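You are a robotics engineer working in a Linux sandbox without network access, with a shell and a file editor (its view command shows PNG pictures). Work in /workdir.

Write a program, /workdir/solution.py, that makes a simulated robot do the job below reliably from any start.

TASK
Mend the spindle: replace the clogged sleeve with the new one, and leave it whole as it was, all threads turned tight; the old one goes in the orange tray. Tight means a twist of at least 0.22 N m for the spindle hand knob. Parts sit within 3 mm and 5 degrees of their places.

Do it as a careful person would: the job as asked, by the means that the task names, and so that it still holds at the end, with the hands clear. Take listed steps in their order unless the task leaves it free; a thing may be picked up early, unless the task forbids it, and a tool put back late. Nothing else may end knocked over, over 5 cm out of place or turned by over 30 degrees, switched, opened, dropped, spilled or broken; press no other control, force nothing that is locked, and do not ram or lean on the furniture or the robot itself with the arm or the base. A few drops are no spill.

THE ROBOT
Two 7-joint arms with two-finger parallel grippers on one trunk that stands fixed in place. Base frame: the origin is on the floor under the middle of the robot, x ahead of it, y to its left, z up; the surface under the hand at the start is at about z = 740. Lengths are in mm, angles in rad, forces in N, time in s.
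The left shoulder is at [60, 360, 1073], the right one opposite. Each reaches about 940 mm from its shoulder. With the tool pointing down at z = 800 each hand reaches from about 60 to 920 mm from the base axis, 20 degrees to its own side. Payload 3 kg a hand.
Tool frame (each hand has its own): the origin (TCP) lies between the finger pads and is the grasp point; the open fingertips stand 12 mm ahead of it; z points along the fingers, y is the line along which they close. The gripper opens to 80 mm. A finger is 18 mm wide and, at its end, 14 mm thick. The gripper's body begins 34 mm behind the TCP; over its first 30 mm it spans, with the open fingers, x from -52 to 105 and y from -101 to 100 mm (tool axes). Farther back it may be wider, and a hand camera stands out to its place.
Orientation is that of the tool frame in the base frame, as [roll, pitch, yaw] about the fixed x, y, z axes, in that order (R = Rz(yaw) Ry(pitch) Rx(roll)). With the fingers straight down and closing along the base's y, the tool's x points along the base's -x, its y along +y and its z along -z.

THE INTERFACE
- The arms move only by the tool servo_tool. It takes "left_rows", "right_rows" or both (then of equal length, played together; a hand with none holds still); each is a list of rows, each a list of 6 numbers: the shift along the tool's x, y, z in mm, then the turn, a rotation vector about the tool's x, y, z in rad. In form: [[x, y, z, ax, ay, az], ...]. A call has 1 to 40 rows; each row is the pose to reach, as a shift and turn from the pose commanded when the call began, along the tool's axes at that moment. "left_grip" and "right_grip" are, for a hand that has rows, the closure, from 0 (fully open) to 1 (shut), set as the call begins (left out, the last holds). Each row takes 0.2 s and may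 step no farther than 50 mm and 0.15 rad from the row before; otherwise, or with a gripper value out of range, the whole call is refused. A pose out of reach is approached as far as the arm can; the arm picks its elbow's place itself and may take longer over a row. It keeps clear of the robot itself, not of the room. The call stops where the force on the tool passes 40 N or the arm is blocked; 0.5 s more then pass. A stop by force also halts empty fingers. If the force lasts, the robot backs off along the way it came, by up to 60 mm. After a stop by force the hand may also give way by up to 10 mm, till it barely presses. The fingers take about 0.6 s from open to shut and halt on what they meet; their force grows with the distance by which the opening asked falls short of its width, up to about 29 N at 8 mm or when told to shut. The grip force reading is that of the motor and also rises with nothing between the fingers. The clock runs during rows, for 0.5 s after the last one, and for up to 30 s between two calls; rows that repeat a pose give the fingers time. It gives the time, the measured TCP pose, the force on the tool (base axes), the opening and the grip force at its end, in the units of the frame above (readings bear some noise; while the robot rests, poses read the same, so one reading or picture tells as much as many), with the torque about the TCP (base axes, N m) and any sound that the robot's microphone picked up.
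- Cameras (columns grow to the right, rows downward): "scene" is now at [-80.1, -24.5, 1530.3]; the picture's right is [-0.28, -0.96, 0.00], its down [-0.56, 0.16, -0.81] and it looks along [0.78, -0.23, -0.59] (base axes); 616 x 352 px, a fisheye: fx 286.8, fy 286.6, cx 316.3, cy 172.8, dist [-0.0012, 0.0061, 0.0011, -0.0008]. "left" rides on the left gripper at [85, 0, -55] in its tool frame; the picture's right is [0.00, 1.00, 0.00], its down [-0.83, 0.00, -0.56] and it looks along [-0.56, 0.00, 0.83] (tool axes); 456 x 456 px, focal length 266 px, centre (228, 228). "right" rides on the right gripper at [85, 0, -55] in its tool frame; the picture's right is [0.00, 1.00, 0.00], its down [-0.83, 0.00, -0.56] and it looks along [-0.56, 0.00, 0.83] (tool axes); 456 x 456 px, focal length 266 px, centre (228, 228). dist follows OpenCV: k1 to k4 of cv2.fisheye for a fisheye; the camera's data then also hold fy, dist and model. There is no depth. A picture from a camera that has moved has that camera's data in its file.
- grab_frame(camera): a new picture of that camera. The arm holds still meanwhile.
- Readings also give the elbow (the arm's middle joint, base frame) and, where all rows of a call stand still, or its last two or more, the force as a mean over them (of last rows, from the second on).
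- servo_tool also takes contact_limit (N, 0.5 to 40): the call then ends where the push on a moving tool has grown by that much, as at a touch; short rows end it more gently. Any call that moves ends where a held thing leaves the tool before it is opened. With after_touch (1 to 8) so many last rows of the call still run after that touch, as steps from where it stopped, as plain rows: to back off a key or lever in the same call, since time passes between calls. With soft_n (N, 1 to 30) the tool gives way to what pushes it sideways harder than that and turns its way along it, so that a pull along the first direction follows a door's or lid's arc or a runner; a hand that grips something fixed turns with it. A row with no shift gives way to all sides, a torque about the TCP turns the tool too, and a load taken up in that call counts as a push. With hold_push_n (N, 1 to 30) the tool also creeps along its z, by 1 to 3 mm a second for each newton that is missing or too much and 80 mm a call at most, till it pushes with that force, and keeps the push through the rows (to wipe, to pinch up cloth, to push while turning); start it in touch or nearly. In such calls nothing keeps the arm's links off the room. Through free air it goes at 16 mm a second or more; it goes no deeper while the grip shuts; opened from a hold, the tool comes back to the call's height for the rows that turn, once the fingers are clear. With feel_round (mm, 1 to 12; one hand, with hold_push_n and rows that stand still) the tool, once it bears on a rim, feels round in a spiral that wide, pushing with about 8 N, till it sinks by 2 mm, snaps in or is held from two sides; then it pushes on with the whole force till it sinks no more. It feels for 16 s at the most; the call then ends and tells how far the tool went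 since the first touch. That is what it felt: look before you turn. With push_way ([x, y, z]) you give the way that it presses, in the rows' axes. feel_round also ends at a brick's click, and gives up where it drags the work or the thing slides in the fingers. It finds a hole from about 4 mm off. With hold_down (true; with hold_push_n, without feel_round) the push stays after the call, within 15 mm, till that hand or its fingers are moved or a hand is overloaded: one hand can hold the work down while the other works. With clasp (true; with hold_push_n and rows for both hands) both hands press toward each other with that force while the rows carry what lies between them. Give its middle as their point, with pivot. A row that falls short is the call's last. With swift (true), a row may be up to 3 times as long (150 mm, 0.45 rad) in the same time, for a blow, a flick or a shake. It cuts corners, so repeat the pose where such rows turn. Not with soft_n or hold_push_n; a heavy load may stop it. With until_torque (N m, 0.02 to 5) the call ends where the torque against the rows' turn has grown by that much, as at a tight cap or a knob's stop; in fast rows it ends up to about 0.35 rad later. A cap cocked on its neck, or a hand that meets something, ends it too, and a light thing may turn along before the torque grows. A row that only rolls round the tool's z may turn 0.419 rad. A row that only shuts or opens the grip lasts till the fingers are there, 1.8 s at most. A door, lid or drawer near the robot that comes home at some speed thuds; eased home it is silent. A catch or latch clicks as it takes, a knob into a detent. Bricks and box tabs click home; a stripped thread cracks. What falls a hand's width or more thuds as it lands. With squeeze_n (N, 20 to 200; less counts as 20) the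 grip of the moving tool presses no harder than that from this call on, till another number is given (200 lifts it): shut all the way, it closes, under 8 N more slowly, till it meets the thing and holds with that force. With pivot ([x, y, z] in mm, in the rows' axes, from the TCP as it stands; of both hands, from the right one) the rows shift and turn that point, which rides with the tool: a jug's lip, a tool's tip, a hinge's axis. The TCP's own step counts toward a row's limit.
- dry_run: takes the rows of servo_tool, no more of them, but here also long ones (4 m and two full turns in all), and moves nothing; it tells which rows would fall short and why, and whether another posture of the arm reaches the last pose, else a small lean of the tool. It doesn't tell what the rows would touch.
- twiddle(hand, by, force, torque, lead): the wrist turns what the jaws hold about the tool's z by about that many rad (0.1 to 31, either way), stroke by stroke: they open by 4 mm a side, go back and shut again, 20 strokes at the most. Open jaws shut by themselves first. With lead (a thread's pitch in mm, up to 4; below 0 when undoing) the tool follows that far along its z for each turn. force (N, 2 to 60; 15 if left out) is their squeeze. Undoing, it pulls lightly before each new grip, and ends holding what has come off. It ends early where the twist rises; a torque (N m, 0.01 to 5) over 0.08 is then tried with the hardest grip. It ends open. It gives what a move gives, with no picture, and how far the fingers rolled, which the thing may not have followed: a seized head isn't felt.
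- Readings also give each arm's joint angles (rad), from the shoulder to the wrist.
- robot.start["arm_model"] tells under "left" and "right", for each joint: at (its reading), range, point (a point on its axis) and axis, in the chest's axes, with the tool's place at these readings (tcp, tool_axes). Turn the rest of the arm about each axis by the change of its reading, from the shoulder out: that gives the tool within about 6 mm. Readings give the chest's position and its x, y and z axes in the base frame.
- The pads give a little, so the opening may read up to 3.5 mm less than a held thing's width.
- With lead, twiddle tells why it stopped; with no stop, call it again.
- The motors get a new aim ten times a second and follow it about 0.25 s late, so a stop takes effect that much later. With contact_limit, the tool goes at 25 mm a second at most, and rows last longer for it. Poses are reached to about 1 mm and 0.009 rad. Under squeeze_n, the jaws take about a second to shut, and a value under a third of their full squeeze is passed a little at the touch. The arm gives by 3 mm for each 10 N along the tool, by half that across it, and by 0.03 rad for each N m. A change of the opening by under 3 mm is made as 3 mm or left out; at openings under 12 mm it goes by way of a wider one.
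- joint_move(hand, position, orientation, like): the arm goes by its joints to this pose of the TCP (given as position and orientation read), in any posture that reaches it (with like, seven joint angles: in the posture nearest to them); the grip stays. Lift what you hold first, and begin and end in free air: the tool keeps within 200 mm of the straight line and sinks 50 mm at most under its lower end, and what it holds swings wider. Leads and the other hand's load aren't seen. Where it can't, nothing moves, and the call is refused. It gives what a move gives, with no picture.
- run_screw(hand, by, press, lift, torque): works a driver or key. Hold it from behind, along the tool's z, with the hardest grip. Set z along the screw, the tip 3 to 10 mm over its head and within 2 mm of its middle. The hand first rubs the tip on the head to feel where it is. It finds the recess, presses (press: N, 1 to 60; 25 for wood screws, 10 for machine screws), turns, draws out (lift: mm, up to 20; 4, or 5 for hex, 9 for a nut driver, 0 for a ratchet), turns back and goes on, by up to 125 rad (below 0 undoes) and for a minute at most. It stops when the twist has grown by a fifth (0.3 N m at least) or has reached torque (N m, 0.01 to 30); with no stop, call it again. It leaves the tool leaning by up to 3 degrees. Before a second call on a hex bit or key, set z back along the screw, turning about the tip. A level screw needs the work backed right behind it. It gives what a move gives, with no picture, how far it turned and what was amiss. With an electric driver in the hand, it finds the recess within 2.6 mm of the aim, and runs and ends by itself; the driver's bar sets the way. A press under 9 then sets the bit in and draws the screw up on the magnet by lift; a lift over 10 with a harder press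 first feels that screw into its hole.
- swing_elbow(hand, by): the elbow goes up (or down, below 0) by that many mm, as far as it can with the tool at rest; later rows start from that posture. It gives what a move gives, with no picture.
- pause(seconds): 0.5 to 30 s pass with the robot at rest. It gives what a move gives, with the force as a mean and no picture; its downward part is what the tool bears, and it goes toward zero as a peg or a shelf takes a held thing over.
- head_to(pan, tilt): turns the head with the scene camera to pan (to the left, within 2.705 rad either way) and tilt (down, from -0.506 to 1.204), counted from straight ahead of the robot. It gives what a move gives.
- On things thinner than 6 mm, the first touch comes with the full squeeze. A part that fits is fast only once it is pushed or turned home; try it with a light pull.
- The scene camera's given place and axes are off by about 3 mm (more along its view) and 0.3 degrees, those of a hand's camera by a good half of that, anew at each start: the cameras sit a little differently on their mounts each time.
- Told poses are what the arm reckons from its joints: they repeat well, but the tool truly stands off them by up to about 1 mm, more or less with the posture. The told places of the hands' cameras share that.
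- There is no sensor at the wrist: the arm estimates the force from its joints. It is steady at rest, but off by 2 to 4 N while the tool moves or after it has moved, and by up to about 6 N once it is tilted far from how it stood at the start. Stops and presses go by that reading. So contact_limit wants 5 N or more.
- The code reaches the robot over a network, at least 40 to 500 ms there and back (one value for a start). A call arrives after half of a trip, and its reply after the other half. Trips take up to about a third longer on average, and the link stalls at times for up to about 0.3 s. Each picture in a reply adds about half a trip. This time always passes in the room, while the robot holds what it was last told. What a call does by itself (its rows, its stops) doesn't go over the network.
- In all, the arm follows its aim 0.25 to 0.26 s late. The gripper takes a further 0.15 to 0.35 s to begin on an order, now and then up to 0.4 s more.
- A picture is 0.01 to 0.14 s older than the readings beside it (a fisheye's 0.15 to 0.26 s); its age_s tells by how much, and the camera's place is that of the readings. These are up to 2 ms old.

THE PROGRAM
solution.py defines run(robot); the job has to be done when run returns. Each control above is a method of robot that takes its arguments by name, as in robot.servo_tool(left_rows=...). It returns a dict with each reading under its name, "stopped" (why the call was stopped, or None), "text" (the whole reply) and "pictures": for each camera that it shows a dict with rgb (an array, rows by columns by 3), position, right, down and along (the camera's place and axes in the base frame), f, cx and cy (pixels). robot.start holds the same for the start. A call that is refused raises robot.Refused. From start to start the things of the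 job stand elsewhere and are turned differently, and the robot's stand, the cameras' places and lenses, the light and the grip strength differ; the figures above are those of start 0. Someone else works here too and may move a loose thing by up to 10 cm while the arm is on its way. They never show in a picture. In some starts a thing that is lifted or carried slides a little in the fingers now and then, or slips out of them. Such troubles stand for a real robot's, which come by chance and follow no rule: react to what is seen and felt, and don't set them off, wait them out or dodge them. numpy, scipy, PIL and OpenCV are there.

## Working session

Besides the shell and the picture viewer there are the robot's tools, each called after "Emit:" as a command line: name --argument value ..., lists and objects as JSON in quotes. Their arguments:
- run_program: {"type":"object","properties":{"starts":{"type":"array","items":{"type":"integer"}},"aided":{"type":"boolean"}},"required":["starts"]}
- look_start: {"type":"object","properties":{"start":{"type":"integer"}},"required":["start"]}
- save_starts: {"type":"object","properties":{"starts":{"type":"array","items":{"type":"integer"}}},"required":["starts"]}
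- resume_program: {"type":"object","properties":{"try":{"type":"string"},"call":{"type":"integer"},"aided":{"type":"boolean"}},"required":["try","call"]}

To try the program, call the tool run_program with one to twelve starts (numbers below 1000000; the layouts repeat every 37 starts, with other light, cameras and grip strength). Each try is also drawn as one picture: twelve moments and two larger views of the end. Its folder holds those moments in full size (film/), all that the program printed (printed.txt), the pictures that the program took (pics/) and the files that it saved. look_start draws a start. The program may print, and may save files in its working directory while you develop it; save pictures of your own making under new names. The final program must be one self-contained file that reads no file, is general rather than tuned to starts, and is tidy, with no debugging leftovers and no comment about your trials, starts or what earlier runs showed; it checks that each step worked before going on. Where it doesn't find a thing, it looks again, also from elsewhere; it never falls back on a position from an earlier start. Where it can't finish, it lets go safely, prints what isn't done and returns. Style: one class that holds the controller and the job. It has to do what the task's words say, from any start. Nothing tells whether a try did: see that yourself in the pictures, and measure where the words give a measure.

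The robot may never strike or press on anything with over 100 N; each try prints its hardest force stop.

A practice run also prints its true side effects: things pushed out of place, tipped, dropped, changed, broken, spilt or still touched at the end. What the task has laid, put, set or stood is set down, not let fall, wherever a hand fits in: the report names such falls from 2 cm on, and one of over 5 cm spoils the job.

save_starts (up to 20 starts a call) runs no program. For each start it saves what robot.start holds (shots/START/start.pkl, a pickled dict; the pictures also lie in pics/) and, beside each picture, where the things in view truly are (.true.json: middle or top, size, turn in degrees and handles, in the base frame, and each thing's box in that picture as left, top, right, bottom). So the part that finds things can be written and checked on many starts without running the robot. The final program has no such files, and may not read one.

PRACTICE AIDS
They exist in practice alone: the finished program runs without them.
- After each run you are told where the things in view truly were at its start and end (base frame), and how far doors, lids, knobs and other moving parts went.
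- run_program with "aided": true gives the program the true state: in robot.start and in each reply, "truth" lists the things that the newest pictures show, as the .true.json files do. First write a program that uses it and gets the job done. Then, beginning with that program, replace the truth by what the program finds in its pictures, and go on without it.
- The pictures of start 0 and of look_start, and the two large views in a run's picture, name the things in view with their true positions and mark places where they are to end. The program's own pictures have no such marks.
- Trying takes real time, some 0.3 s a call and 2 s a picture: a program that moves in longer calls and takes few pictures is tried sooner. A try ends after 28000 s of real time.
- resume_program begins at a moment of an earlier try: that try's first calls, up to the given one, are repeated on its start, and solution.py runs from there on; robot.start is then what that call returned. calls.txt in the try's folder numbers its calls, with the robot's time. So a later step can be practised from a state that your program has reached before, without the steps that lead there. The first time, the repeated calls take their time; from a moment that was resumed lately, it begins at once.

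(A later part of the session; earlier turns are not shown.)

```bash
cd /workdir && ls && cat src/a_head.py
```

```text
__pycache__
all.txt
arm.py
build.sh
core.py
data.py
dev.py
e1.py
e2.py
e3.py
e4.py
ed.py
geo.py
lg.sh
lib_explore.py
loc.pkl
mont.py
o.txt
pics
qs.py
runs
rv.py
shots
solution.py
src
src_v029
start0
t1.py
t10.py
t11.py
t12.py
t13.py
t14.py
t15.py
t16.py
t2.py
t20.py
t21.py
t22.py
t23.py
t24.py
t25.py
t26.py
t3.py
t30.py
t31.py
t32.py
t33.py
t34.py
t35.py
t36.py
t37.py
t38.py
t39.py
t4.py
t5.py
t6.py
t7.py
t8.py
t9.py
truth.py
tw.pkl
v14.py
"""Replace the clogged sleeve of the sanding spindle.

Lengths are in mm and angles in rad. Poses are 4 x 4 matrices in the base frame; a part's
frame sits in the middle of its foot, with z along its axis.
"""
import cv2
import numpy as np
from numpy.linalg import inv as inverse
from scipy.spatial.distance import cdist
from scipy.spatial.transform import Rotation

TABLE = 740.0
HANDS = {"left": 1, "right": -1}
DOWN = np.diag([-1.0, 1.0, -1.0, 1.0])

# Outlines (radius, height) of the round things, and each part's height on the spindle.
SLEEVE = [(22.3, 0), (25.3, 0), (25.3, 55), (22.3, 55)]
PROFILES = {
    "stand": [(0, 0), (70.8, 0), (70.8, 14.4), (26.5, 14.4), (26.5, 22.5), (21, 22.5), (21, 76),
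              (20, 77), (4.7, 77), (4.7, 119), (3.9, 120), (0, 120)],
    "old sleeve": SLEEVE,
    "new sleeve": SLEEVE,
    "flange": [(5.5, 0), (26.7, 0), (26.7, 4), (13.9, 4), (13.9, 15.2), (5.5, 15.2)],
    "collar": [(5.5, 0), (10.8, 0), (10.8, 14.8), (5.5, 14.8)],
    "knob": [(0, 12), (4.2, 12), (4.2, 0), (9.7, 0), (9.7, 13.1), (19.3, 13.1), (19.9, 14.1), (19.9, 23.3),
             (19.3, 24.4), (18.1, 25.3), (0, 25.3)],
}
SEATS = {"old sleeve": 24.0, "new sleeve": 24.0, "flange": 79.0, "collar": 94.0, "knob": 109.0}
DRUM_TOP, SHAFT_TOP, PITCH, LOBES = 77.0, 120.0, 1.5, 0.086

# How each part is held: the TCP's height over its foot, the tool's lean, and the jaws' opening.
# The sleeve is held with the hand leaning so that the palm passes beside the shaft.
# The floors are the heights over a part's foot down to which the fingertips may reach in other holds.
GRIPS = {"old sleeve": (58.0, 0.58, 49.5), "new sleeve": (56.0, 0.58, 49.5), "flange": (17.8, 0.0, 27.0),
         "collar": (14.0, 0.0, 21.0), "knob": (22.5, 0.0, 36.8)}
FINGER_FLOORS = {"old sleeve": (42, 30), "new sleeve": (42, 30), "flange": (5.8,), "collar": (2,), "knob": (10.5,)}
SLEEVE_STOP = 83.0  # the TCP's lowest height over the table with a sleeve, the palm just off the shaft
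SLEEVE_PINCH = 46.0  # the opening asked on a sleeve: a full grip would crush the card
ROLL_RANGE = 2.65
RIGHTING = 0.9  # the tool's lean with which a part that was picked up lying is set down
ARM_MARGIN = 10.0  # for what the model of the forearm may be off by
ELBOW_SHUT = 495.0  # the reach left over when the elbow is bent as far as it goes
SIXTH = np.pi / 3

# Colours as ranges of log(red / green), log(green / blue) and brightness, after white balance.
COLOURS = {
    "teal": ((-0.30, -0.09), (-0.08, 0.04), (0.55, 2.0)),
    "print": ((-0.70, -0.24), (-0.10, 0.06), (0.10, 0.62)),
    "mat": ((-0.45, -0.09), (0.06, 0.30), (0.15, 0.95)),
    "red": ((0.45, 1.50), (-0.05, 0.30), (0.20, 0.95)),
    "orange": ((0.09, 0.70), (0.16, 1.20), (0.74, 2.0)),
    "dark": ((-0.09, 0.09), (-0.16, 0.04), (0.0, 0.56)),
    "white": ((-0.06, 0.08), (-0.06, 0.10), (0.62, 2.0)),
    "metal": ((-0.07, 0.05), (-0.16, -0.01), (0.45, 2.0)),
    "tan": ((0.03, 0.22), (0.12, 0.34), (0.25, 0.90)),
    "brass": ((0.00, 0.30), (0.36, 1.50), (0.20, 2.0)),
}
# Rounds of places (x, y to the hand's own side, yaw) from which the hands look over the table.
STATIONS = ([(600, 200, 0.0), (640, 200, np.pi)], [(700, 60, -1.3), (560, 430, 0.3), (520, 60, -2.6)])
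# Heights and wrist twists from which the spindle is measured.
CALIBRATION = ((190, 0.8), (190, 2.3), (190, -0.8), (190, -2.3), (162, -2.3), (162, 0.8))
GRID_STEP = 5.0
GRID = np.stack(np.meshgrid(np.arange(200, 1250, GRID_STEP), np.arange(-700, 700, GRID_STEP),
                            indexing="ij"), -1)


# ---------------------------------------------------------------- geometry

def frame(position=(0, 0, 0), turn=(0, 0, 0)):
    pose = np.eye(4)
    pose[:3, :3] = cv2.Rodrigues(np.array(turn, float))[0]
    pose[:3, 3] = position
    return pose


def apply(pose, points):
    return np.asarray(points, float) @ pose[:3, :3].T + pose[:3, 3]


def as_row(pose):
    """Shift and rotation vector of a pose."""
    return np.r_[pose[:3, 3], Rotation.from_matrix(pose[:3, :3]).as_rotvec()]


def raised(pose, height):
    return frame((0, 0, height)) @ pose


def yawed(angle):
    return frame(turn=(0, 0, angle))


def lean_of(axis):
    """Rotation vector of the shortest turn from straight up to this direction."""
    side = np.hypot(axis[0], axis[1])
    if side < 1e-9:
        return np.array([0.0 if axis[2] > 0 else np.pi, 0.0, 0.0])
    return np.array([-axis[1], axis[0], 0.0]) / side * np.arctan2(side, axis[2])


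def nearest_turn(pose, like, step):
    """This pose, turned about its own z by whole steps till it is most like the other."""
    change = inverse(pose) @ like
    return pose @ yawed(step * np.round(np.arctan2(change[1, 0], change[0, 0]) / step))


def grid_distance(point):
    return np.linalg.norm(GRID - point[:2], axis=-1)


def ring(radius, height, count=16):
    angle = np.arange(count) * 2 * np.pi / count
    return np.c_[radius * np.cos(angle), radius * np.sin(angle), np.full(count, float(height))]


def lattice(xs, ys, zs):
    return np.stack(np.meshgrid(xs, ys, zs, indexing="ij"), -1).reshape(-1, 3).astype(float)


def on_leaflet(across, up):
    """Points of the leaflet's sloping face in its own frame."""
    across, up = np.broadcast_arrays(across, up)
    return np.stack([across, -96 + 0.4975 * up, 0.8675 * up], -1).reshape(-1, 3)


def build_shape(name):
    """Mesh, sharp rims and filled cross-section of a round thing."""
    corners = np.array(PROFILES[name], float)
    sides = np.roll(corners, -1, 0) - corners
    lengths = np.linalg.norm(sides, axis=1)
    bends = np.sum(sides * np.roll(sides, 1, 0), 1) / (lengths * np.roll(lengths, 1))
    outline, sharp = [], []
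    for corner, side, length, bend in zip(corners, sides, lengths, bends):
        count = int(np.ceil(length / 4)) if side[1] else 1
        outline += [corner + side * i / count for i in range(count)]
        sharp += [bend < 0.75 and corner[0] > 0] + [False] * (count - 1)
    radius, height = np.array(outline).T[:, :, None]
    angle = np.arange(72) * np.pi / 36
    lobes = LOBES if name == "knob" else 0.0
    radius = radius * (1 - lobes * np.cos(6 * angle) * (radius > 15))
    mesh = np.dstack([radius * np.cos(angle), radius * np.sin(angle), height + 0 * angle])
    along = np.roll(mesh, -1, 0) - mesh
    around = np.roll(mesh, -1, 1) - mesh
    section = np.zeros((500, 320), np.uint8)
    cv2.fillPoly(section, [np.round(corners * 4 + [0, 4]).astype(np.int32)], 1)
    return {"mesh": mesh, "sharp": np.array(sharp), "lobes": lobes, "along": along,
            "around": around + np.roll(around, 1, 1),
            "normals": np.cross(around + np.roll(around, -1, 0), along),
            "section": cv2.erode(section, np.ones((5, 5), np.uint8)) > 0,
            "radius": corners[:, 0].max(), "height": corners[:, 1].max()}


SHAPES = {name: build_shape(name) for name in PROFILES}


def middle_of(name, pose):
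    return pose @ frame((0, 0, SHAPES[name]["height"] / 2))


def is_standing(pose):
    """Whether this is the pose of a part that stands upright on the table itself."""
    return pose[2, 2] > 0.99999 and abs(pose[2, 3] - TABLE) < 0.01


def lowest_point(name, pose):
    """Height over the table of the part's lowest point."""
    return apply(pose, SHAPES[name]["mesh"])[..., 2].min() - TABLE


def way_up(pose):
    """The direction from which a part is approached: along its axis, unless it has fallen over."""
    return pose[:3, 2] if pose[2, 2] > 0.8 else np.array([0, 0, 1.0])


def entry_height(name):
    """The height at which a part meets the drum or the shaft."""
    return DRUM_TOP if "sleeve" in name else SHAFT_TOP


def is_inside(name, points):
    shape = SHAPES[name]
    radius = np.hypot(points[..., 0], points[..., 1])
    if shape["lobes"]:
        wave = np.cos(6 * np.arctan2(points[..., 1], points[..., 0]))
        radius = radius / (1 - shape["lobes"] * wave * (radius > 15))
    return shape["section"][np.clip(points[..., 2] * 4 + 4.5, 0, 499).astype(int),
                            np.clip(radius * 4 + 0.5, 0, 319).astype(int)]


# ---------------------------------------------------------------- pictures

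def project(view, points, camera=None):
    local = apply(inverse(view["pose"] if camera is None else camera), points)
    sideways, depth = local[..., :2], np.maximum(local[..., 2:], 1.0)
    if view["dist"] is None:
        return view["centre"] + view["focal"] * sideways / depth
    radius = np.linalg.norm(sideways, axis=-1, keepdims=True) + 1e-9
    angle = np.arctan2(radius, depth)
    angle = angle * np.polyval([*view["dist"][::-1], 1], angle ** 2)
    return view["centre"] + view["focal"] * sideways * angle / radius


def sample(image, pixels):
    """Values of an image at an (n, m, 2) array of pixels; zero beyond its borders."""
    return cv2.remap(image, pixels.astype(np.float32), None, cv2.INTER_LINEAR)


def white_of(rgb):
    pixels = rgb.reshape(-1, 3)[::5].astype(float)
    pale = pixels[(pixels.min(1) > 0.72 * pixels.max(1)) & (pixels.max(1) > 110)]
    unclipped = pale[pale.max(1) < 252]
    if len(unclipped) < 100:
        return np.array([225.0, 218.0, 203.0])
    unclipped = unclipped[unclipped.sum(1) >= np.median(unclipped.sum(1))]
    tint = np.median(unclipped / unclipped.mean(1, keepdims=True), 0)
    return tint * np.percentile(pale.mean(1), 70)


def make_view(picture, white):
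    pose = frame(picture["position"])
    axes = np.array([picture["right"], picture["down"], picture["along"]], float).T
    pose[:3, :3] = Rotation.from_matrix(axes).as_matrix()
    image = cv2.GaussianBlur(picture["rgb"].astype(np.float32), (0, 0), 0.7)
    even = (image + 6) / (white + 6)
    glare = np.median(image, 2) > 245
    even[glare] = np.where(even[glare, 1:2] > 1.12 * even[glare, 2:], (1.3, 1.15, 0.7), 1.1)
    chroma = [np.log(even[..., 0] / even[..., 1]), np.log(even[..., 1] / even[..., 2]), even.max(2)]
    return {"pose": pose, "image": image, "chroma": chroma, "dist": picture.get("dist"),
            "centre": np.array([picture["cx"], picture["cy"]]) - 0.5,
            "focal": np.array([picture["f"], picture.get("fy", picture["f"])]),
            "open": np.ones(image.shape[:2], np.float32), "maps": {}}


def blank_out(view, points):
    """Mark what these points span in the picture as not to be trusted."""
    hull = cv2.convexHull(np.clip(project(view, points), -2000, 2000).astype(np.int32))
    cv2.fillConvexPoly(view["open"], hull, 0.0)
    cv2.polylines(view["open"], [hull], True, 0.0, 4)


def colour_map(view, colour):
    if colour not in view["maps"]:
        inside = [np.clip(0.5 + np.minimum(value - low, high - value) / 0.04, 0, 1)
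                  for value, (low, high) in zip(view["chroma"], COLOURS[colour])]
        view["maps"][colour] = np.min(inside, 0).astype(np.float32)
    return view["maps"][colour] * view["open"]


def colour_share(views, colour, points):
    """For an (n, m, 3) array of points: the share of the views that show the colour there."""
    hits = seen = 0.0
    for view in views:
        pixels = project(view, points)
        hits = hits + sample(colour_map(view, colour), pixels)
        seen = seen + sample(view["open"], pixels)
    return hits / (seen + 0.2 * (len(views) > 1) + 1e-3), seen


def covers(view, colours, points, share):
    """Whether these colours cover this share of the points, as far as the view shows them."""
    pixels = project(view, points[None])
    hits, seen = sum(sample(colour_map(view, colour), pixels) for colour in colours), sample(view["open"], pixels)
    return np.sum(seen * (hits < 0.3)) < (1 - share) * seen.sum() + 1


def shows_colour(views, name, pose):
    """Whether the views show the part's own colour at this pose."""
    points = apply(pose, CLOUDS[name])[None]
    return max(colour_share([view], PATTERNS[name][0][0], points)[0].mean() for view in views) > 0.15


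def match_pattern(views, pattern, yaws=(0.0,), allowed=True, count=1):
    """Best places on the table for a pattern of (colour, weight, points), as (score, pose)."""
    layers = {}
    for colour, _, points in pattern:
        for height in np.unique(np.round(points[:, 2] / 10) * 10):
            level = np.dstack([GRID, np.full(GRID.shape[:2], TABLE + height)])
            layers[colour, height] = np.pad(colour_share(views, colour, level)[0], 60)
    rows, columns = GRID.shape[:2]
    scores = np.zeros((len(yaws), rows, columns), np.float32)
    for score, yaw in zip(scores, yaws):
        for colour, weight, points in pattern:
            cells = np.round(apply(yawed(yaw), points)[:, :2] / GRID_STEP).astype(int) + 60
            for (i, j), height in zip(cells, np.round(points[:, 2] / 10) * 10):
                score += weight / len(points) * layers[colour, height][i:i + rows, j:j + columns]
    best = np.where(allowed, cv2.GaussianBlur(scores.max(0), (0, 0), 0.8), -1)
    found = []
    for _ in range(count):
        i, j = np.unravel_index(best.argmax(), best.shape)
        found.append((best[i, j], frame((*GRID[i, j], TABLE), (0, 0, yaws[scores[:, i, j].argmax()]))))
        best[grid_distance(GRID[i, j]) < 30] = -1
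    return found


def visible_edges(view, bodies, others=()):
    """Points on the edges that the bodies show to the camera, and their normals in the picture."""
    eye = view["pose"][:3, 3]
    points, tangents = [], []
    for name, pose in bodies:
        shape = SHAPES[name]
        mesh = shape["mesh"]
        front = np.sum(shape["normals"] * (apply(inverse(pose), eye) - mesh), -1) > 0
        below = np.roll(front, 1, 0)
        rims = ((front != below) | (shape["sharp"][:, None] & front)) & (np.hypot(*mesh.T[:2]).T > 1)
        rims[np.hypot(*mesh[:, 0, :2].T) < 12, 1::2] = False
        flanks = front != np.roll(front, 1, 1)
        points.append(apply(pose, np.r_[mesh[rims], (mesh + shape["along"] / 2)[flanks]]))
        tangents.append(np.r_[shape["around"][rims], shape["along"][flanks]] @ pose[:3, :3].T)
    points, tangents = np.concatenate(points), np.concatenate(tangents)
    sight = (eye - points) / np.linalg.norm(eye - points, axis=1, keepdims=True)
    rays = points[:, None] + sight[:, None] * np.arange(1.5, 130, 2.5)[:, None]
    pixels = project(view, points)
    shown = sample(view["open"], pixels[None])[0] > 0.99
    for name, pose in [*bodies, *others]:
        shown &= ~is_inside(name, apply(inverse(pose), rays)).any(1)
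    way = project(view, points + 0.01 * tangents) - pixels
    way /= np.linalg.norm(way, axis=1, keepdims=True) + 1e-12
    return points[shown], (way[:, ::-1] * [1, -1])[shown]
< truncated lines 383-429 >
...hers, pivot, freedom, mount_freedom=(0, 0, 0, 0, 0, 0),
              reaches=(5, 4, 3, 2.5, 2, 2)):
    """Move the bodies about a pivot frame, and the camera on its mount, till the edges agree.

    The freedoms give how far each of the six coordinates may be expected to be off.
    Returns the share of edges that agree, the bodies' motion and the mount's correction.
    """
    scale = np.r_[freedom, mount_freedom].astype(float)
    free = np.flatnonzero(scale)
    state = np.zeros(12)

    def changes(values):
        values = values * scale
        return pivot @ frame(values[:3], values[3:6]) @ inverse(pivot), frame(values[6:9], values[9:])

    for reach in reaches:
        motion, mount = changes(state)
        nudges = [changes(state + 1e-3 * np.eye(12)[k]) for k in free]
        slopes, gaps, strengths = [np.zeros((0, len(free)))], [[]], [[]]
        for told in views:
            view = {**told, "pose": told["pose"] @ mount}
            points, normals = visible_edges(view, [(n, motion @ p) for n, p in bodies], others)
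            if len(points):
                pixels = project(view, points)
                gap, strength = nearest_edges(view, pixels, normals, reach)
                rest = apply(inverse(motion), points)
                moved = np.array([project(view, apply(m, rest), told["pose"] @ c) for m, c in nudges])
                slopes.append(np.sum((moved - pixels) * normals, -1).T / 1e-3)
                gaps.append(gap)
                strengths.append(strength)
        slopes, gaps, strengths = map(np.concatenate, (slopes, gaps, strengths))
        step = np.zeros(len(free))
        for width in (reach / 2, reach / 3, reach / 4):
            weights = 0.3 * strengths / (1 + ((gaps - slopes @ step) / width) ** 2)
            step = np.linalg.solve(slopes.T * weights @ slopes + np.eye(len(free)),
                                   slopes.T * weights @ gaps - state[free])
        state[free] += step
    agreed = np.sum(strengths * np.exp(-((gaps - slopes @ step) / 1.2) ** 2)) / (len(gaps) + 10)
    return (agreed, *changes(state))


# ---------------------------------------------------------------- patterns for the wide search

def tray_pattern():
    floor = lattice(np.linspace(-45, 45, 4), np.linspace(-55, 55, 4), [4])
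    rim, beyond = (np.r_[lattice([-65 - out, 65 + out], np.linspace(-60, 60, 5), [height]),
                         lattice(np.linspace(-50, 50, 5), [-75 - out, 75 + out], [height])]
                   for out, height in ((-7, 30), (12, 30)))
    return [("orange", 0.4, floor), ("orange", 0.6, rim), ("orange", -0.6, beyond)]


def leaflet_pattern():
    discs = [(125, 67, 40, 40), (-25, 46, 40, 17), (-152, 175, 34, 16)]
    circle = ring(1, 0, 12)
    inside, outside = (np.concatenate([on_leaflet(u + (a + out) * circle[:, 0], v + (b + out) * circle[:, 1])
                                       for u, v, a, b in discs]) for out in (0, 22))
    return [("print", 1.0, inside), ("print", -1.0, outside)]


def blob_pattern(colour, radius, height):
    return [(colour, 1.0, np.r_[ring(radius / 2, height, 4), ring(radius, height, 8)]),
            (colour, -1.0, ring(1.5 * radius + 18, height))]


PATTERNS = {
    "stand": [("teal", 0.8, np.r_[ring(62, 18), ring(45, 18)]), ("teal", -0.8, ring(88, 18)),
              ("dark", 0.1, ring(6, 130, 4))],
    "tray": tray_pattern(),
    "leaflet": leaflet_pattern(),
    "new sleeve": blob_pattern("red", 24, 30),
    "old sleeve": blob_pattern("tan", 24, 30),
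    "flange": blob_pattern("metal", 20, 10),
    "collar": blob_pattern("brass", 7, 10),
    "knob": blob_pattern("dark", 13, 20),
}


def resting_poses(name):
    """The ways in which a part can come to rest, with its middle over the origin."""
    radius, height = SHAPES[name]["radius"], SHAPES[name]["height"]

    def rest(level, tilt, bearing=0.0, spin=0.0):
        return frame((0, 0, level), (0, 0, bearing)) @ frame(turn=(0, tilt, 0)) @ frame(
            (0, 0, -height / 2), (0, 0, spin))

    spins = np.arange(4) * SIXTH / 4 if name == "knob" else [0.0]
    poses = [rest(height / 2 + floor, 0, 0, spin) for floor in (0, 12) for spin in spins]
    if name in ("knob", "flange"):
        poses += [rest(height / 2 + floor, np.pi, 0, spin) for floor in (0, 12) for spin in spins]
    if name == "knob":
        poses += [rest(17.5, tilt, bearing) for tilt in (1.0, np.pi / 2) for bearing in np.arange(12) * np.pi / 6]
    elif name != "flange":
        poses += [rest(radius, np.pi / 2, bearing) for bearing in np.arange(12) * np.pi / 12]
    if name != "knob":
        poses += [rest(height / 2 + 7, 0.31, bearing) for bearing in np.arange(8) * np.pi / 4]
    return poses


# ---------------------------------------------------------------- room for the arm

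def build_clouds():
    """Points on the surface of each thing, in its own frame."""
    clouds = {name: shape["mesh"][::2, ::6].reshape(-1, 3) for name, shape in SHAPES.items()}
    clouds["stand"] = np.r_[ring(72, 16, 32), ring(50, 16), ring(27, 24), ring(22, 50, 8),
                            ring(22, DRUM_TOP, 12), ring(5, 100, 4), ring(5, SHAFT_TOP, 4)]
    clouds["tray"] = np.r_[lattice([-65, 65], np.linspace(-75, 75, 13), [35]),
                           lattice(np.linspace(-65, 65, 11), [-75, 75], [35])]
    across = np.linspace(-212, 212, 25)
    clouds["leaflet"] = np.r_[on_leaflet(across[:, None], np.linspace(0, 308, 18)),
                              lattice(across[::2], np.linspace(-60, 96, 5), [3]),
                              lattice(across[::2], [75], np.linspace(40, 200, 5))]
    clouds["parked hand"] = lattice([-55, 25, 105], np.linspace(-100, 100, 5), [-200, -120, -40, 10])
    return clouds


CLOUDS = build_clouds()


def shoulder(hand):
    return np.array([60.0, 360.0 * HANDS[hand], 1073.0])


def other_hand(hand):
    return "right" if hand == "left" else "left"


def parking_pose(hand):
    return frame((400, 540 * HANDS[hand], 1130)) @ DOWN


def meeting_pose(hand, back, lean, roll):
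    """Pose this far to the hand's own side of the place where the two hands meet, leaning toward it."""
    side = HANDS[hand]
    return frame((480, back * side, 1150), (-lean * side, 0, 0)) @ yawed(roll * side) @ DOWN


def middle_yaw(hand, position):
    """The tool's yaw at which the wrist is in the middle of its range."""
    way = position - shoulder(hand)
    return np.arctan2(way[1], way[0]) - HANDS[hand] * np.pi / 4


def split_pose(hand, tool):
    """Position, lean from upright and yaw of the tool, the yaw within the wrist's range."""
    lean = lean_of(-tool[:3, 2])
    level = frame(turn=-lean) @ tool @ DOWN
    middle = middle_yaw(hand, tool[:3, 3])
    yaw = middle + (np.arctan2(level[1, 0], level[0, 0]) - middle + np.pi) % (2 * np.pi) - np.pi
    return np.r_[tool[:3, 3], lean[:2], yaw]


def path_between(hand, start, goal, step):
    first, last = split_pose(hand, start), split_pose(hand, goal)
    change = last - first
    count = max(np.linalg.norm(change[:3]) / step, np.linalg.norm(change[3:] * [1.5, 1.5, 1]) / 0.135)
    return [frame(v[:3], (*v[3:5], 0)) @ yawed(v[5]) @ DOWN
            for v in np.linspace(first, last, int(count) + 2)[1:]]


def arm_posture(hand, tool):
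    """The wrist's and the elbow's place with the elbow up, the forearm's direction and the reach left over."""
    upper, lower = 326.6, 392.8
    root, axis = shoulder(hand), tool[:3, 2]
    head = tool[:3, 3] - 207 * axis
    inward = root - head - axis * ((root - head) @ axis)
    wrist = head + 88 * inward / np.linalg.norm(inward)
    span = np.linalg.norm(wrist - root)
    ahead = (wrist - root) / span
    up = np.array([0, 0, 1.0]) - ahead * ahead[2]
    up /= np.linalg.norm(up)
    foot = min((upper ** 2 - lower ** 2 + span ** 2) / (2 * span), upper)
    elbow = root + ahead * foot + up * np.sqrt(upper ** 2 - foot ** 2)
    back = (elbow - wrist) / np.linalg.norm(elbow - wrist)
    over = up - back * (up @ back)
    return wrist, elbow, (384 * back + 82.5 * over / np.linalg.norm(over)) / lower, upper + lower - span


def arm_spheres(hand, tool):
    """Centres and radii of spheres round the forearm, and the reach left over."""
    wrist, elbow, forearm, slack = arm_posture(hand, tool)
    ahead = (wrist - shoulder(hand)) / np.linalg.norm(wrist - shoulder(hand))
    aside = 70 * np.array([ahead[1], -ahead[0], 0.0])
    near = wrist + np.arange(0, 201, 40)[:, None] * forearm
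    centres = np.r_[near + aside, near - aside, wrist + np.arange(0, 385, 48)[:, None] * forearm,
                    tool[:3, 3] - np.array([257, 207, 157, 107])[:, None] * tool[:3, 2], [elbow]]
    return centres, np.r_[np.full(12, 50.0), np.full(13, 56.0), 65.0], slack


def wrist_roll(hand, tool):
    """The last joint's angle, counted from the middle of its range."""
    forearm = arm_posture(hand, tool)[2] @ tool[:3, :3]
    return (np.arctan2(forearm[1], forearm[0]) + HANDS[hand] * np.pi / 4 + np.pi) % (2 * np.pi) - np.pi


def hand_boxes(opening):
    """Lower and upper corners, in the tool frame, of the body, the camera and the two fingers."""
    jaw = opening / 2
    return np.array([[(-36, -101, -60), (36, 101, -34)], [(-52, -101, -110), (52, 101, -55)],
                     [(0, -45, -110), (107, 45, -38)],
                     [(-10, jaw, -12), (10, jaw + 15, 12)], [(-10, -jaw - 15, -12), (10, -jaw, 12)],
                     [(-13, jaw, -34), (13, jaw + 30, -12)], [(-13, -jaw - 30, -34), (13, -jaw, -12)]])


def clears_table(tool, opening):
    lows = tool[2, 3] + np.min(hand_boxes(opening) * tool[2, :3], 1).sum(1) - TABLE
    return lows.min() > 0.8 and lows[:3].min() > 5


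def clearance(hand, tool, cloud, opening, load=None):
    """The least gap between the cloud and the arm, hand or load, and the reach left over."""
    centres, radii, slack = arm_spheres(hand, tool)
    gap = np.min(cdist(centres, cloud).min(1) - radii) - ARM_MARGIN
    local = apply(inverse(tool), cloud)
    local = local[np.linalg.norm(local, axis=1) < 260]
    boxes = hand_boxes(opening)
    if len(local):
        beyond = np.maximum(boxes[:, :1] - local, local - boxes[:, 1:])
        gap = min(gap, np.min(np.linalg.norm(np.maximum(beyond, 0), axis=-1) + np.minimum(beyond.max(-1), 0)))
        if load:
            shape, inside = SHAPES[load[0]], apply(inverse(load[1]), local)
            beyond = np.c_[np.hypot(inside[:, 0], inside[:, 1]) - shape["radius"],
                           np.abs(inside[:, 2] - shape["height"] / 2) - shape["height"] / 2]
            gap = min(gap, np.min(np.linalg.norm(np.maximum(beyond, 0), axis=1) + np.minimum(beyond.max(1), 0)))
    if not clears_table(tool, opening):
        gap = min(gap, -10.0)
    return min(gap, np.min(centres[:, 2] - radii) - TABLE), slack


def merit(hand, tool, cloud, opening, load=None):
    """How well a pose suits the arm, up to about 60; below zero it will not do."""
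    gap, slack = clearance(hand, tool, cloud, opening, load)
    parts = split_pose(hand, tool)
    twist, lean = abs(parts[5] - middle_yaw(hand, parts[:3])), np.hypot(*parts[3:5])
    wound_up = abs(wrist_roll(hand, tool)) > ROLL_RANGE - 0.4 * lean or twist > 3.85 - 1.5 * lean
    if gap < 3 or not 1 < slack < ELBOW_SHUT or wound_up:
        return min(gap, slack, 0) - 10
    return max(1.0, min(gap, 45) + 2.5 * np.sqrt(min(slack, 60)) - 1.5 * twist - 4 * lean)


def within_reach(hand, tool):
    """This pose, drawn level toward the shoulder as far as the reach demands."""
    inward = (shoulder(hand) - tool[:3, 3]) * [1, 1, 0]
    while arm_posture(hand, tool)[3] < 2 and np.linalg.norm(inward) > 300:
        tool = frame(5 * inward / np.linalg.norm(inward)) @ tool
        inward = (shoulder(hand) - tool[:3, 3]) * [1, 1, 0]
    return tool


# ---------------------------------------------------------------- holds

def hold_at(height, lean):
    """Pose of the tool in a part's frame, with the jaws closing along the part's x."""
    return frame((0, 0, height), (0, 0, np.pi / 2)) @ frame(turn=(0, lean, 0)) @ DOWN


def build_holds(floors):
    """Holds of every lean, with the fingertips reaching down to these heights."""
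    holds = [hold_at(floor + 12 * np.cos(lean) + 10 * abs(np.sin(lean)), lean)
             for floor in floors for lean in (0, 0.3, -0.3, 0.55, 0.8, 1.0)]
    return [hold for hold in holds if clears_table(raised(hold, TABLE), 80)]


def other_end(name):
    """The frame at a part's top, looking back along its axis."""
    return frame((0, 0, SHAPES[name]["height"]), (0, np.pi, 0))


# The hold for work at the spindle, the holds for carrying, and those for a part on its head or its side.
# A pinch is counted from the table under a lying part, and only serves to shift it.
EXACT = {name: [hold_at(*grip[:2])] for name, grip in GRIPS.items()}
LOOSE = {name: EXACT[name] + build_holds(FINGER_FLOORS[name]) for name in GRIPS}
UPTURNED = {name: [other_end(name) @ hold for hold in build_holds([floor])]
            for name, floor in (("knob", 15.3), ("flange", 2.2))}
FALLEN = {name: [frame((0, aside, 0)) @ hold_at(height, lean) for lean in (1.12, 1.3)]
          for name, height, aside in (("old sleeve", 42, 0), ("new sleeve", 42, 0), ("collar", 13, 6.5),
                                      ("knob", 20, 0))}
PINCHES = {name: build_holds([max(2, SHAPES[name]["radius"] - 12)]) for name in FALLEN}


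def is_upturned(name, pose):
    return name in UPTURNED and pose[2, 2] < -0.5


def is_fallen(name, pose):
    return name in FALLEN and abs(pose[2, 2] - 0.1) <= 0.6


def holds_for(name, pose):
    return (UPTURNED if is_upturned(name, pose) else FALLEN if is_fallen(name, pose) else LOOSE)[name]


def footing(name, up):
    """The frame, within a part's own, that lies on the table while this direction of the part points up."""
    middle = middle_of(name, np.eye(4)) @ frame(turn=lean_of(up))
    return middle @ frame((0, 0, apply(inverse(middle), SHAPES[name]["mesh"])[..., 2].min()))


def ways_round(name, pose, holds):
    """The frames, within a part's own, to which these holds can be applied, each with the part's pose.

    A lying sleeve or collar may be taken by either end; that end is then its top.
    """
    if not is_fallen(name, pose):
        count = 6 if name == "knob" and not is_upturned(name, pose) else 18
        return [(pose, yawed(spin)) for spin in np.arange(count) * 2 * np.pi / count]
    ends = [pose] if name == "knob" else [pose, pose @ other_end(name)]
    ways = [(end, yawed(np.arctan2(-end[2, 0], end[2, 1]))) for end in ends]
    if holds is not PINCHES[name]:
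        return ways
    level, count = ways[0][1] @ footing(name, (pose @ ways[0][1])[2, :3]), 2 if "sleeve" in name else 18
    return [(pose, level @ yawed(spin)) for spin in np.arange(count) * 2 * np.pi / count]


def wide_for(name, pose=None):
    """The jaws' opening with which a part is approached and left."""
    if pose is not None and is_upturned(name, pose):
        return {"knob": 42.0, "flange": 76.0}[name]
    return GRIPS[name][2] + 24
```

```bash
cd /workdir && sed -n 278,335p src/a_head.py; wc -l src/*.py
```

```text
            layers[colour, height] = np.pad(colour_share(views, colour, level)[0], 60)
    rows, columns = GRID.shape[:2]
    scores = np.zeros((len(yaws), rows, columns), np.float32)
    for score, yaw in zip(scores, yaws):
        for colour, weight, points in pattern:
            cells = np.round(apply(yawed(yaw), points)[:, :2] / GRID_STEP).astype(int) + 60
            for (i, j), height in zip(cells, np.round(points[:, 2] / 10) * 10):
                score += weight / len(points) * layers[colour, height][i:i + rows, j:j + columns]
    best = np.where(allowed, cv2.GaussianBlur(scores.max(0), (0, 0), 0.8), -1)
    found = []
    for _ in range(count):
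        i, j = np.unravel_index(best.argmax(), best.shape)
        found.append((best[i, j], frame((*GRID[i, j], TABLE), (0, 0, yaws[scores[:, i, j].argmax()]))))
        best[grid_distance(GRID[i, j]) < 30] = -1
    return found


def visible_edges(view, bodies, others=()):
    """Points on the edges that the bodies show to the camera, and their normals in the picture."""
    eye = view["pose"][:3, 3]
    points, tangents = [], []
    for name, pose in bodies:
        shape = SHAPES[name]
        mesh = shape["mesh"]
        front = np.sum(shape["normals"] * (apply(inverse(pose), eye) - mesh), -1) > 0
        below = np.roll(front, 1, 0)
        rims = ((front != below) | (shape["sharp"][:, None] & front)) & (np.hypot(*mesh.T[:2]).T > 1)
        rims[np.hypot(*mesh[:, 0, :2].T) < 12, 1::2] = False
        flanks = front != np.roll(front, 1, 1)
        points.append(apply(pose, np.r_[mesh[rims], (mesh + shape["along"] / 2)[flanks]]))
        tangents.append(np.r_[shape["around"][rims], shape["along"][flanks]] @ pose[:3, :3].T)
    points, tangents = np.concatenate(points), np.concatenate(tangents)
    sight = (eye - points) / np.linalg.norm(eye - points, axis=1, keepdims=True)
    rays = points[:, None] + sight[:, None] * np.arange(1.5, 130, 2.5)[:, None]
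    pixels = project(view, points)
    shown = sample(view["open"], pixels[None])[0] > 0.99
    for name, pose in [*bodies, *others]:
        shown &= ~is_inside(name, apply(inverse(pose), rays)).any(1)
    way = project(view, points + 0.01 * tangents) - pixels
    way /= np.linalg.norm(way, axis=1, keepdims=True) + 1e-12
    return points[shown], (way[:, ::-1] * [1, -1])[shown]


def nearest_edges(view, pixels, normals, reach):
    """Distance along each normal to the likeliest edge in the picture, and that edge's strength."""
    steps = np.arange(-reach - 1.5, reach + 1.6, 0.5)
    lines = pixels[:, None] + steps[:, None] * normals[:, None]
    beside = (normals[:, ::-1] * [1, -1])[:, None]
    values = sum(sample(view["image"], lines + beside * shift) for shift in (-1, 0, 1)) / 3
    slope = np.linalg.norm(values[:, 2:] - values[:, :-2], axis=-1)
    before, middle, after = slope[:, :-2], slope[:, 1:-1], slope[:, 2:]
    steps = steps[2:-2]
    strength = middle ** 2 / (middle ** 2 + 64) * ((middle >= before) & (middle > after))
    pick = np.arange(len(pixels)), np.argmax(strength * np.exp(-(steps / reach) ** 2), 1)
    curve = np.minimum(before[pick] - 2 * middle[pick] + after[pick], -1e-6)
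    return steps[pick[1]] + np.clip((before[pick] - after[pick]) / (4 * curve), -0.3, 0.3), strength[pick]


  682 src/a_head.py
 1045 src/b_job.py
   65 src/c_debug.py
   28 src/x1.py
   16 src/x2.py
    6 src/x3.py
    6 src/x4.py
   38 src/x5.py
   44 src/x6.py
   27 src/x7.py
 1957 total
```

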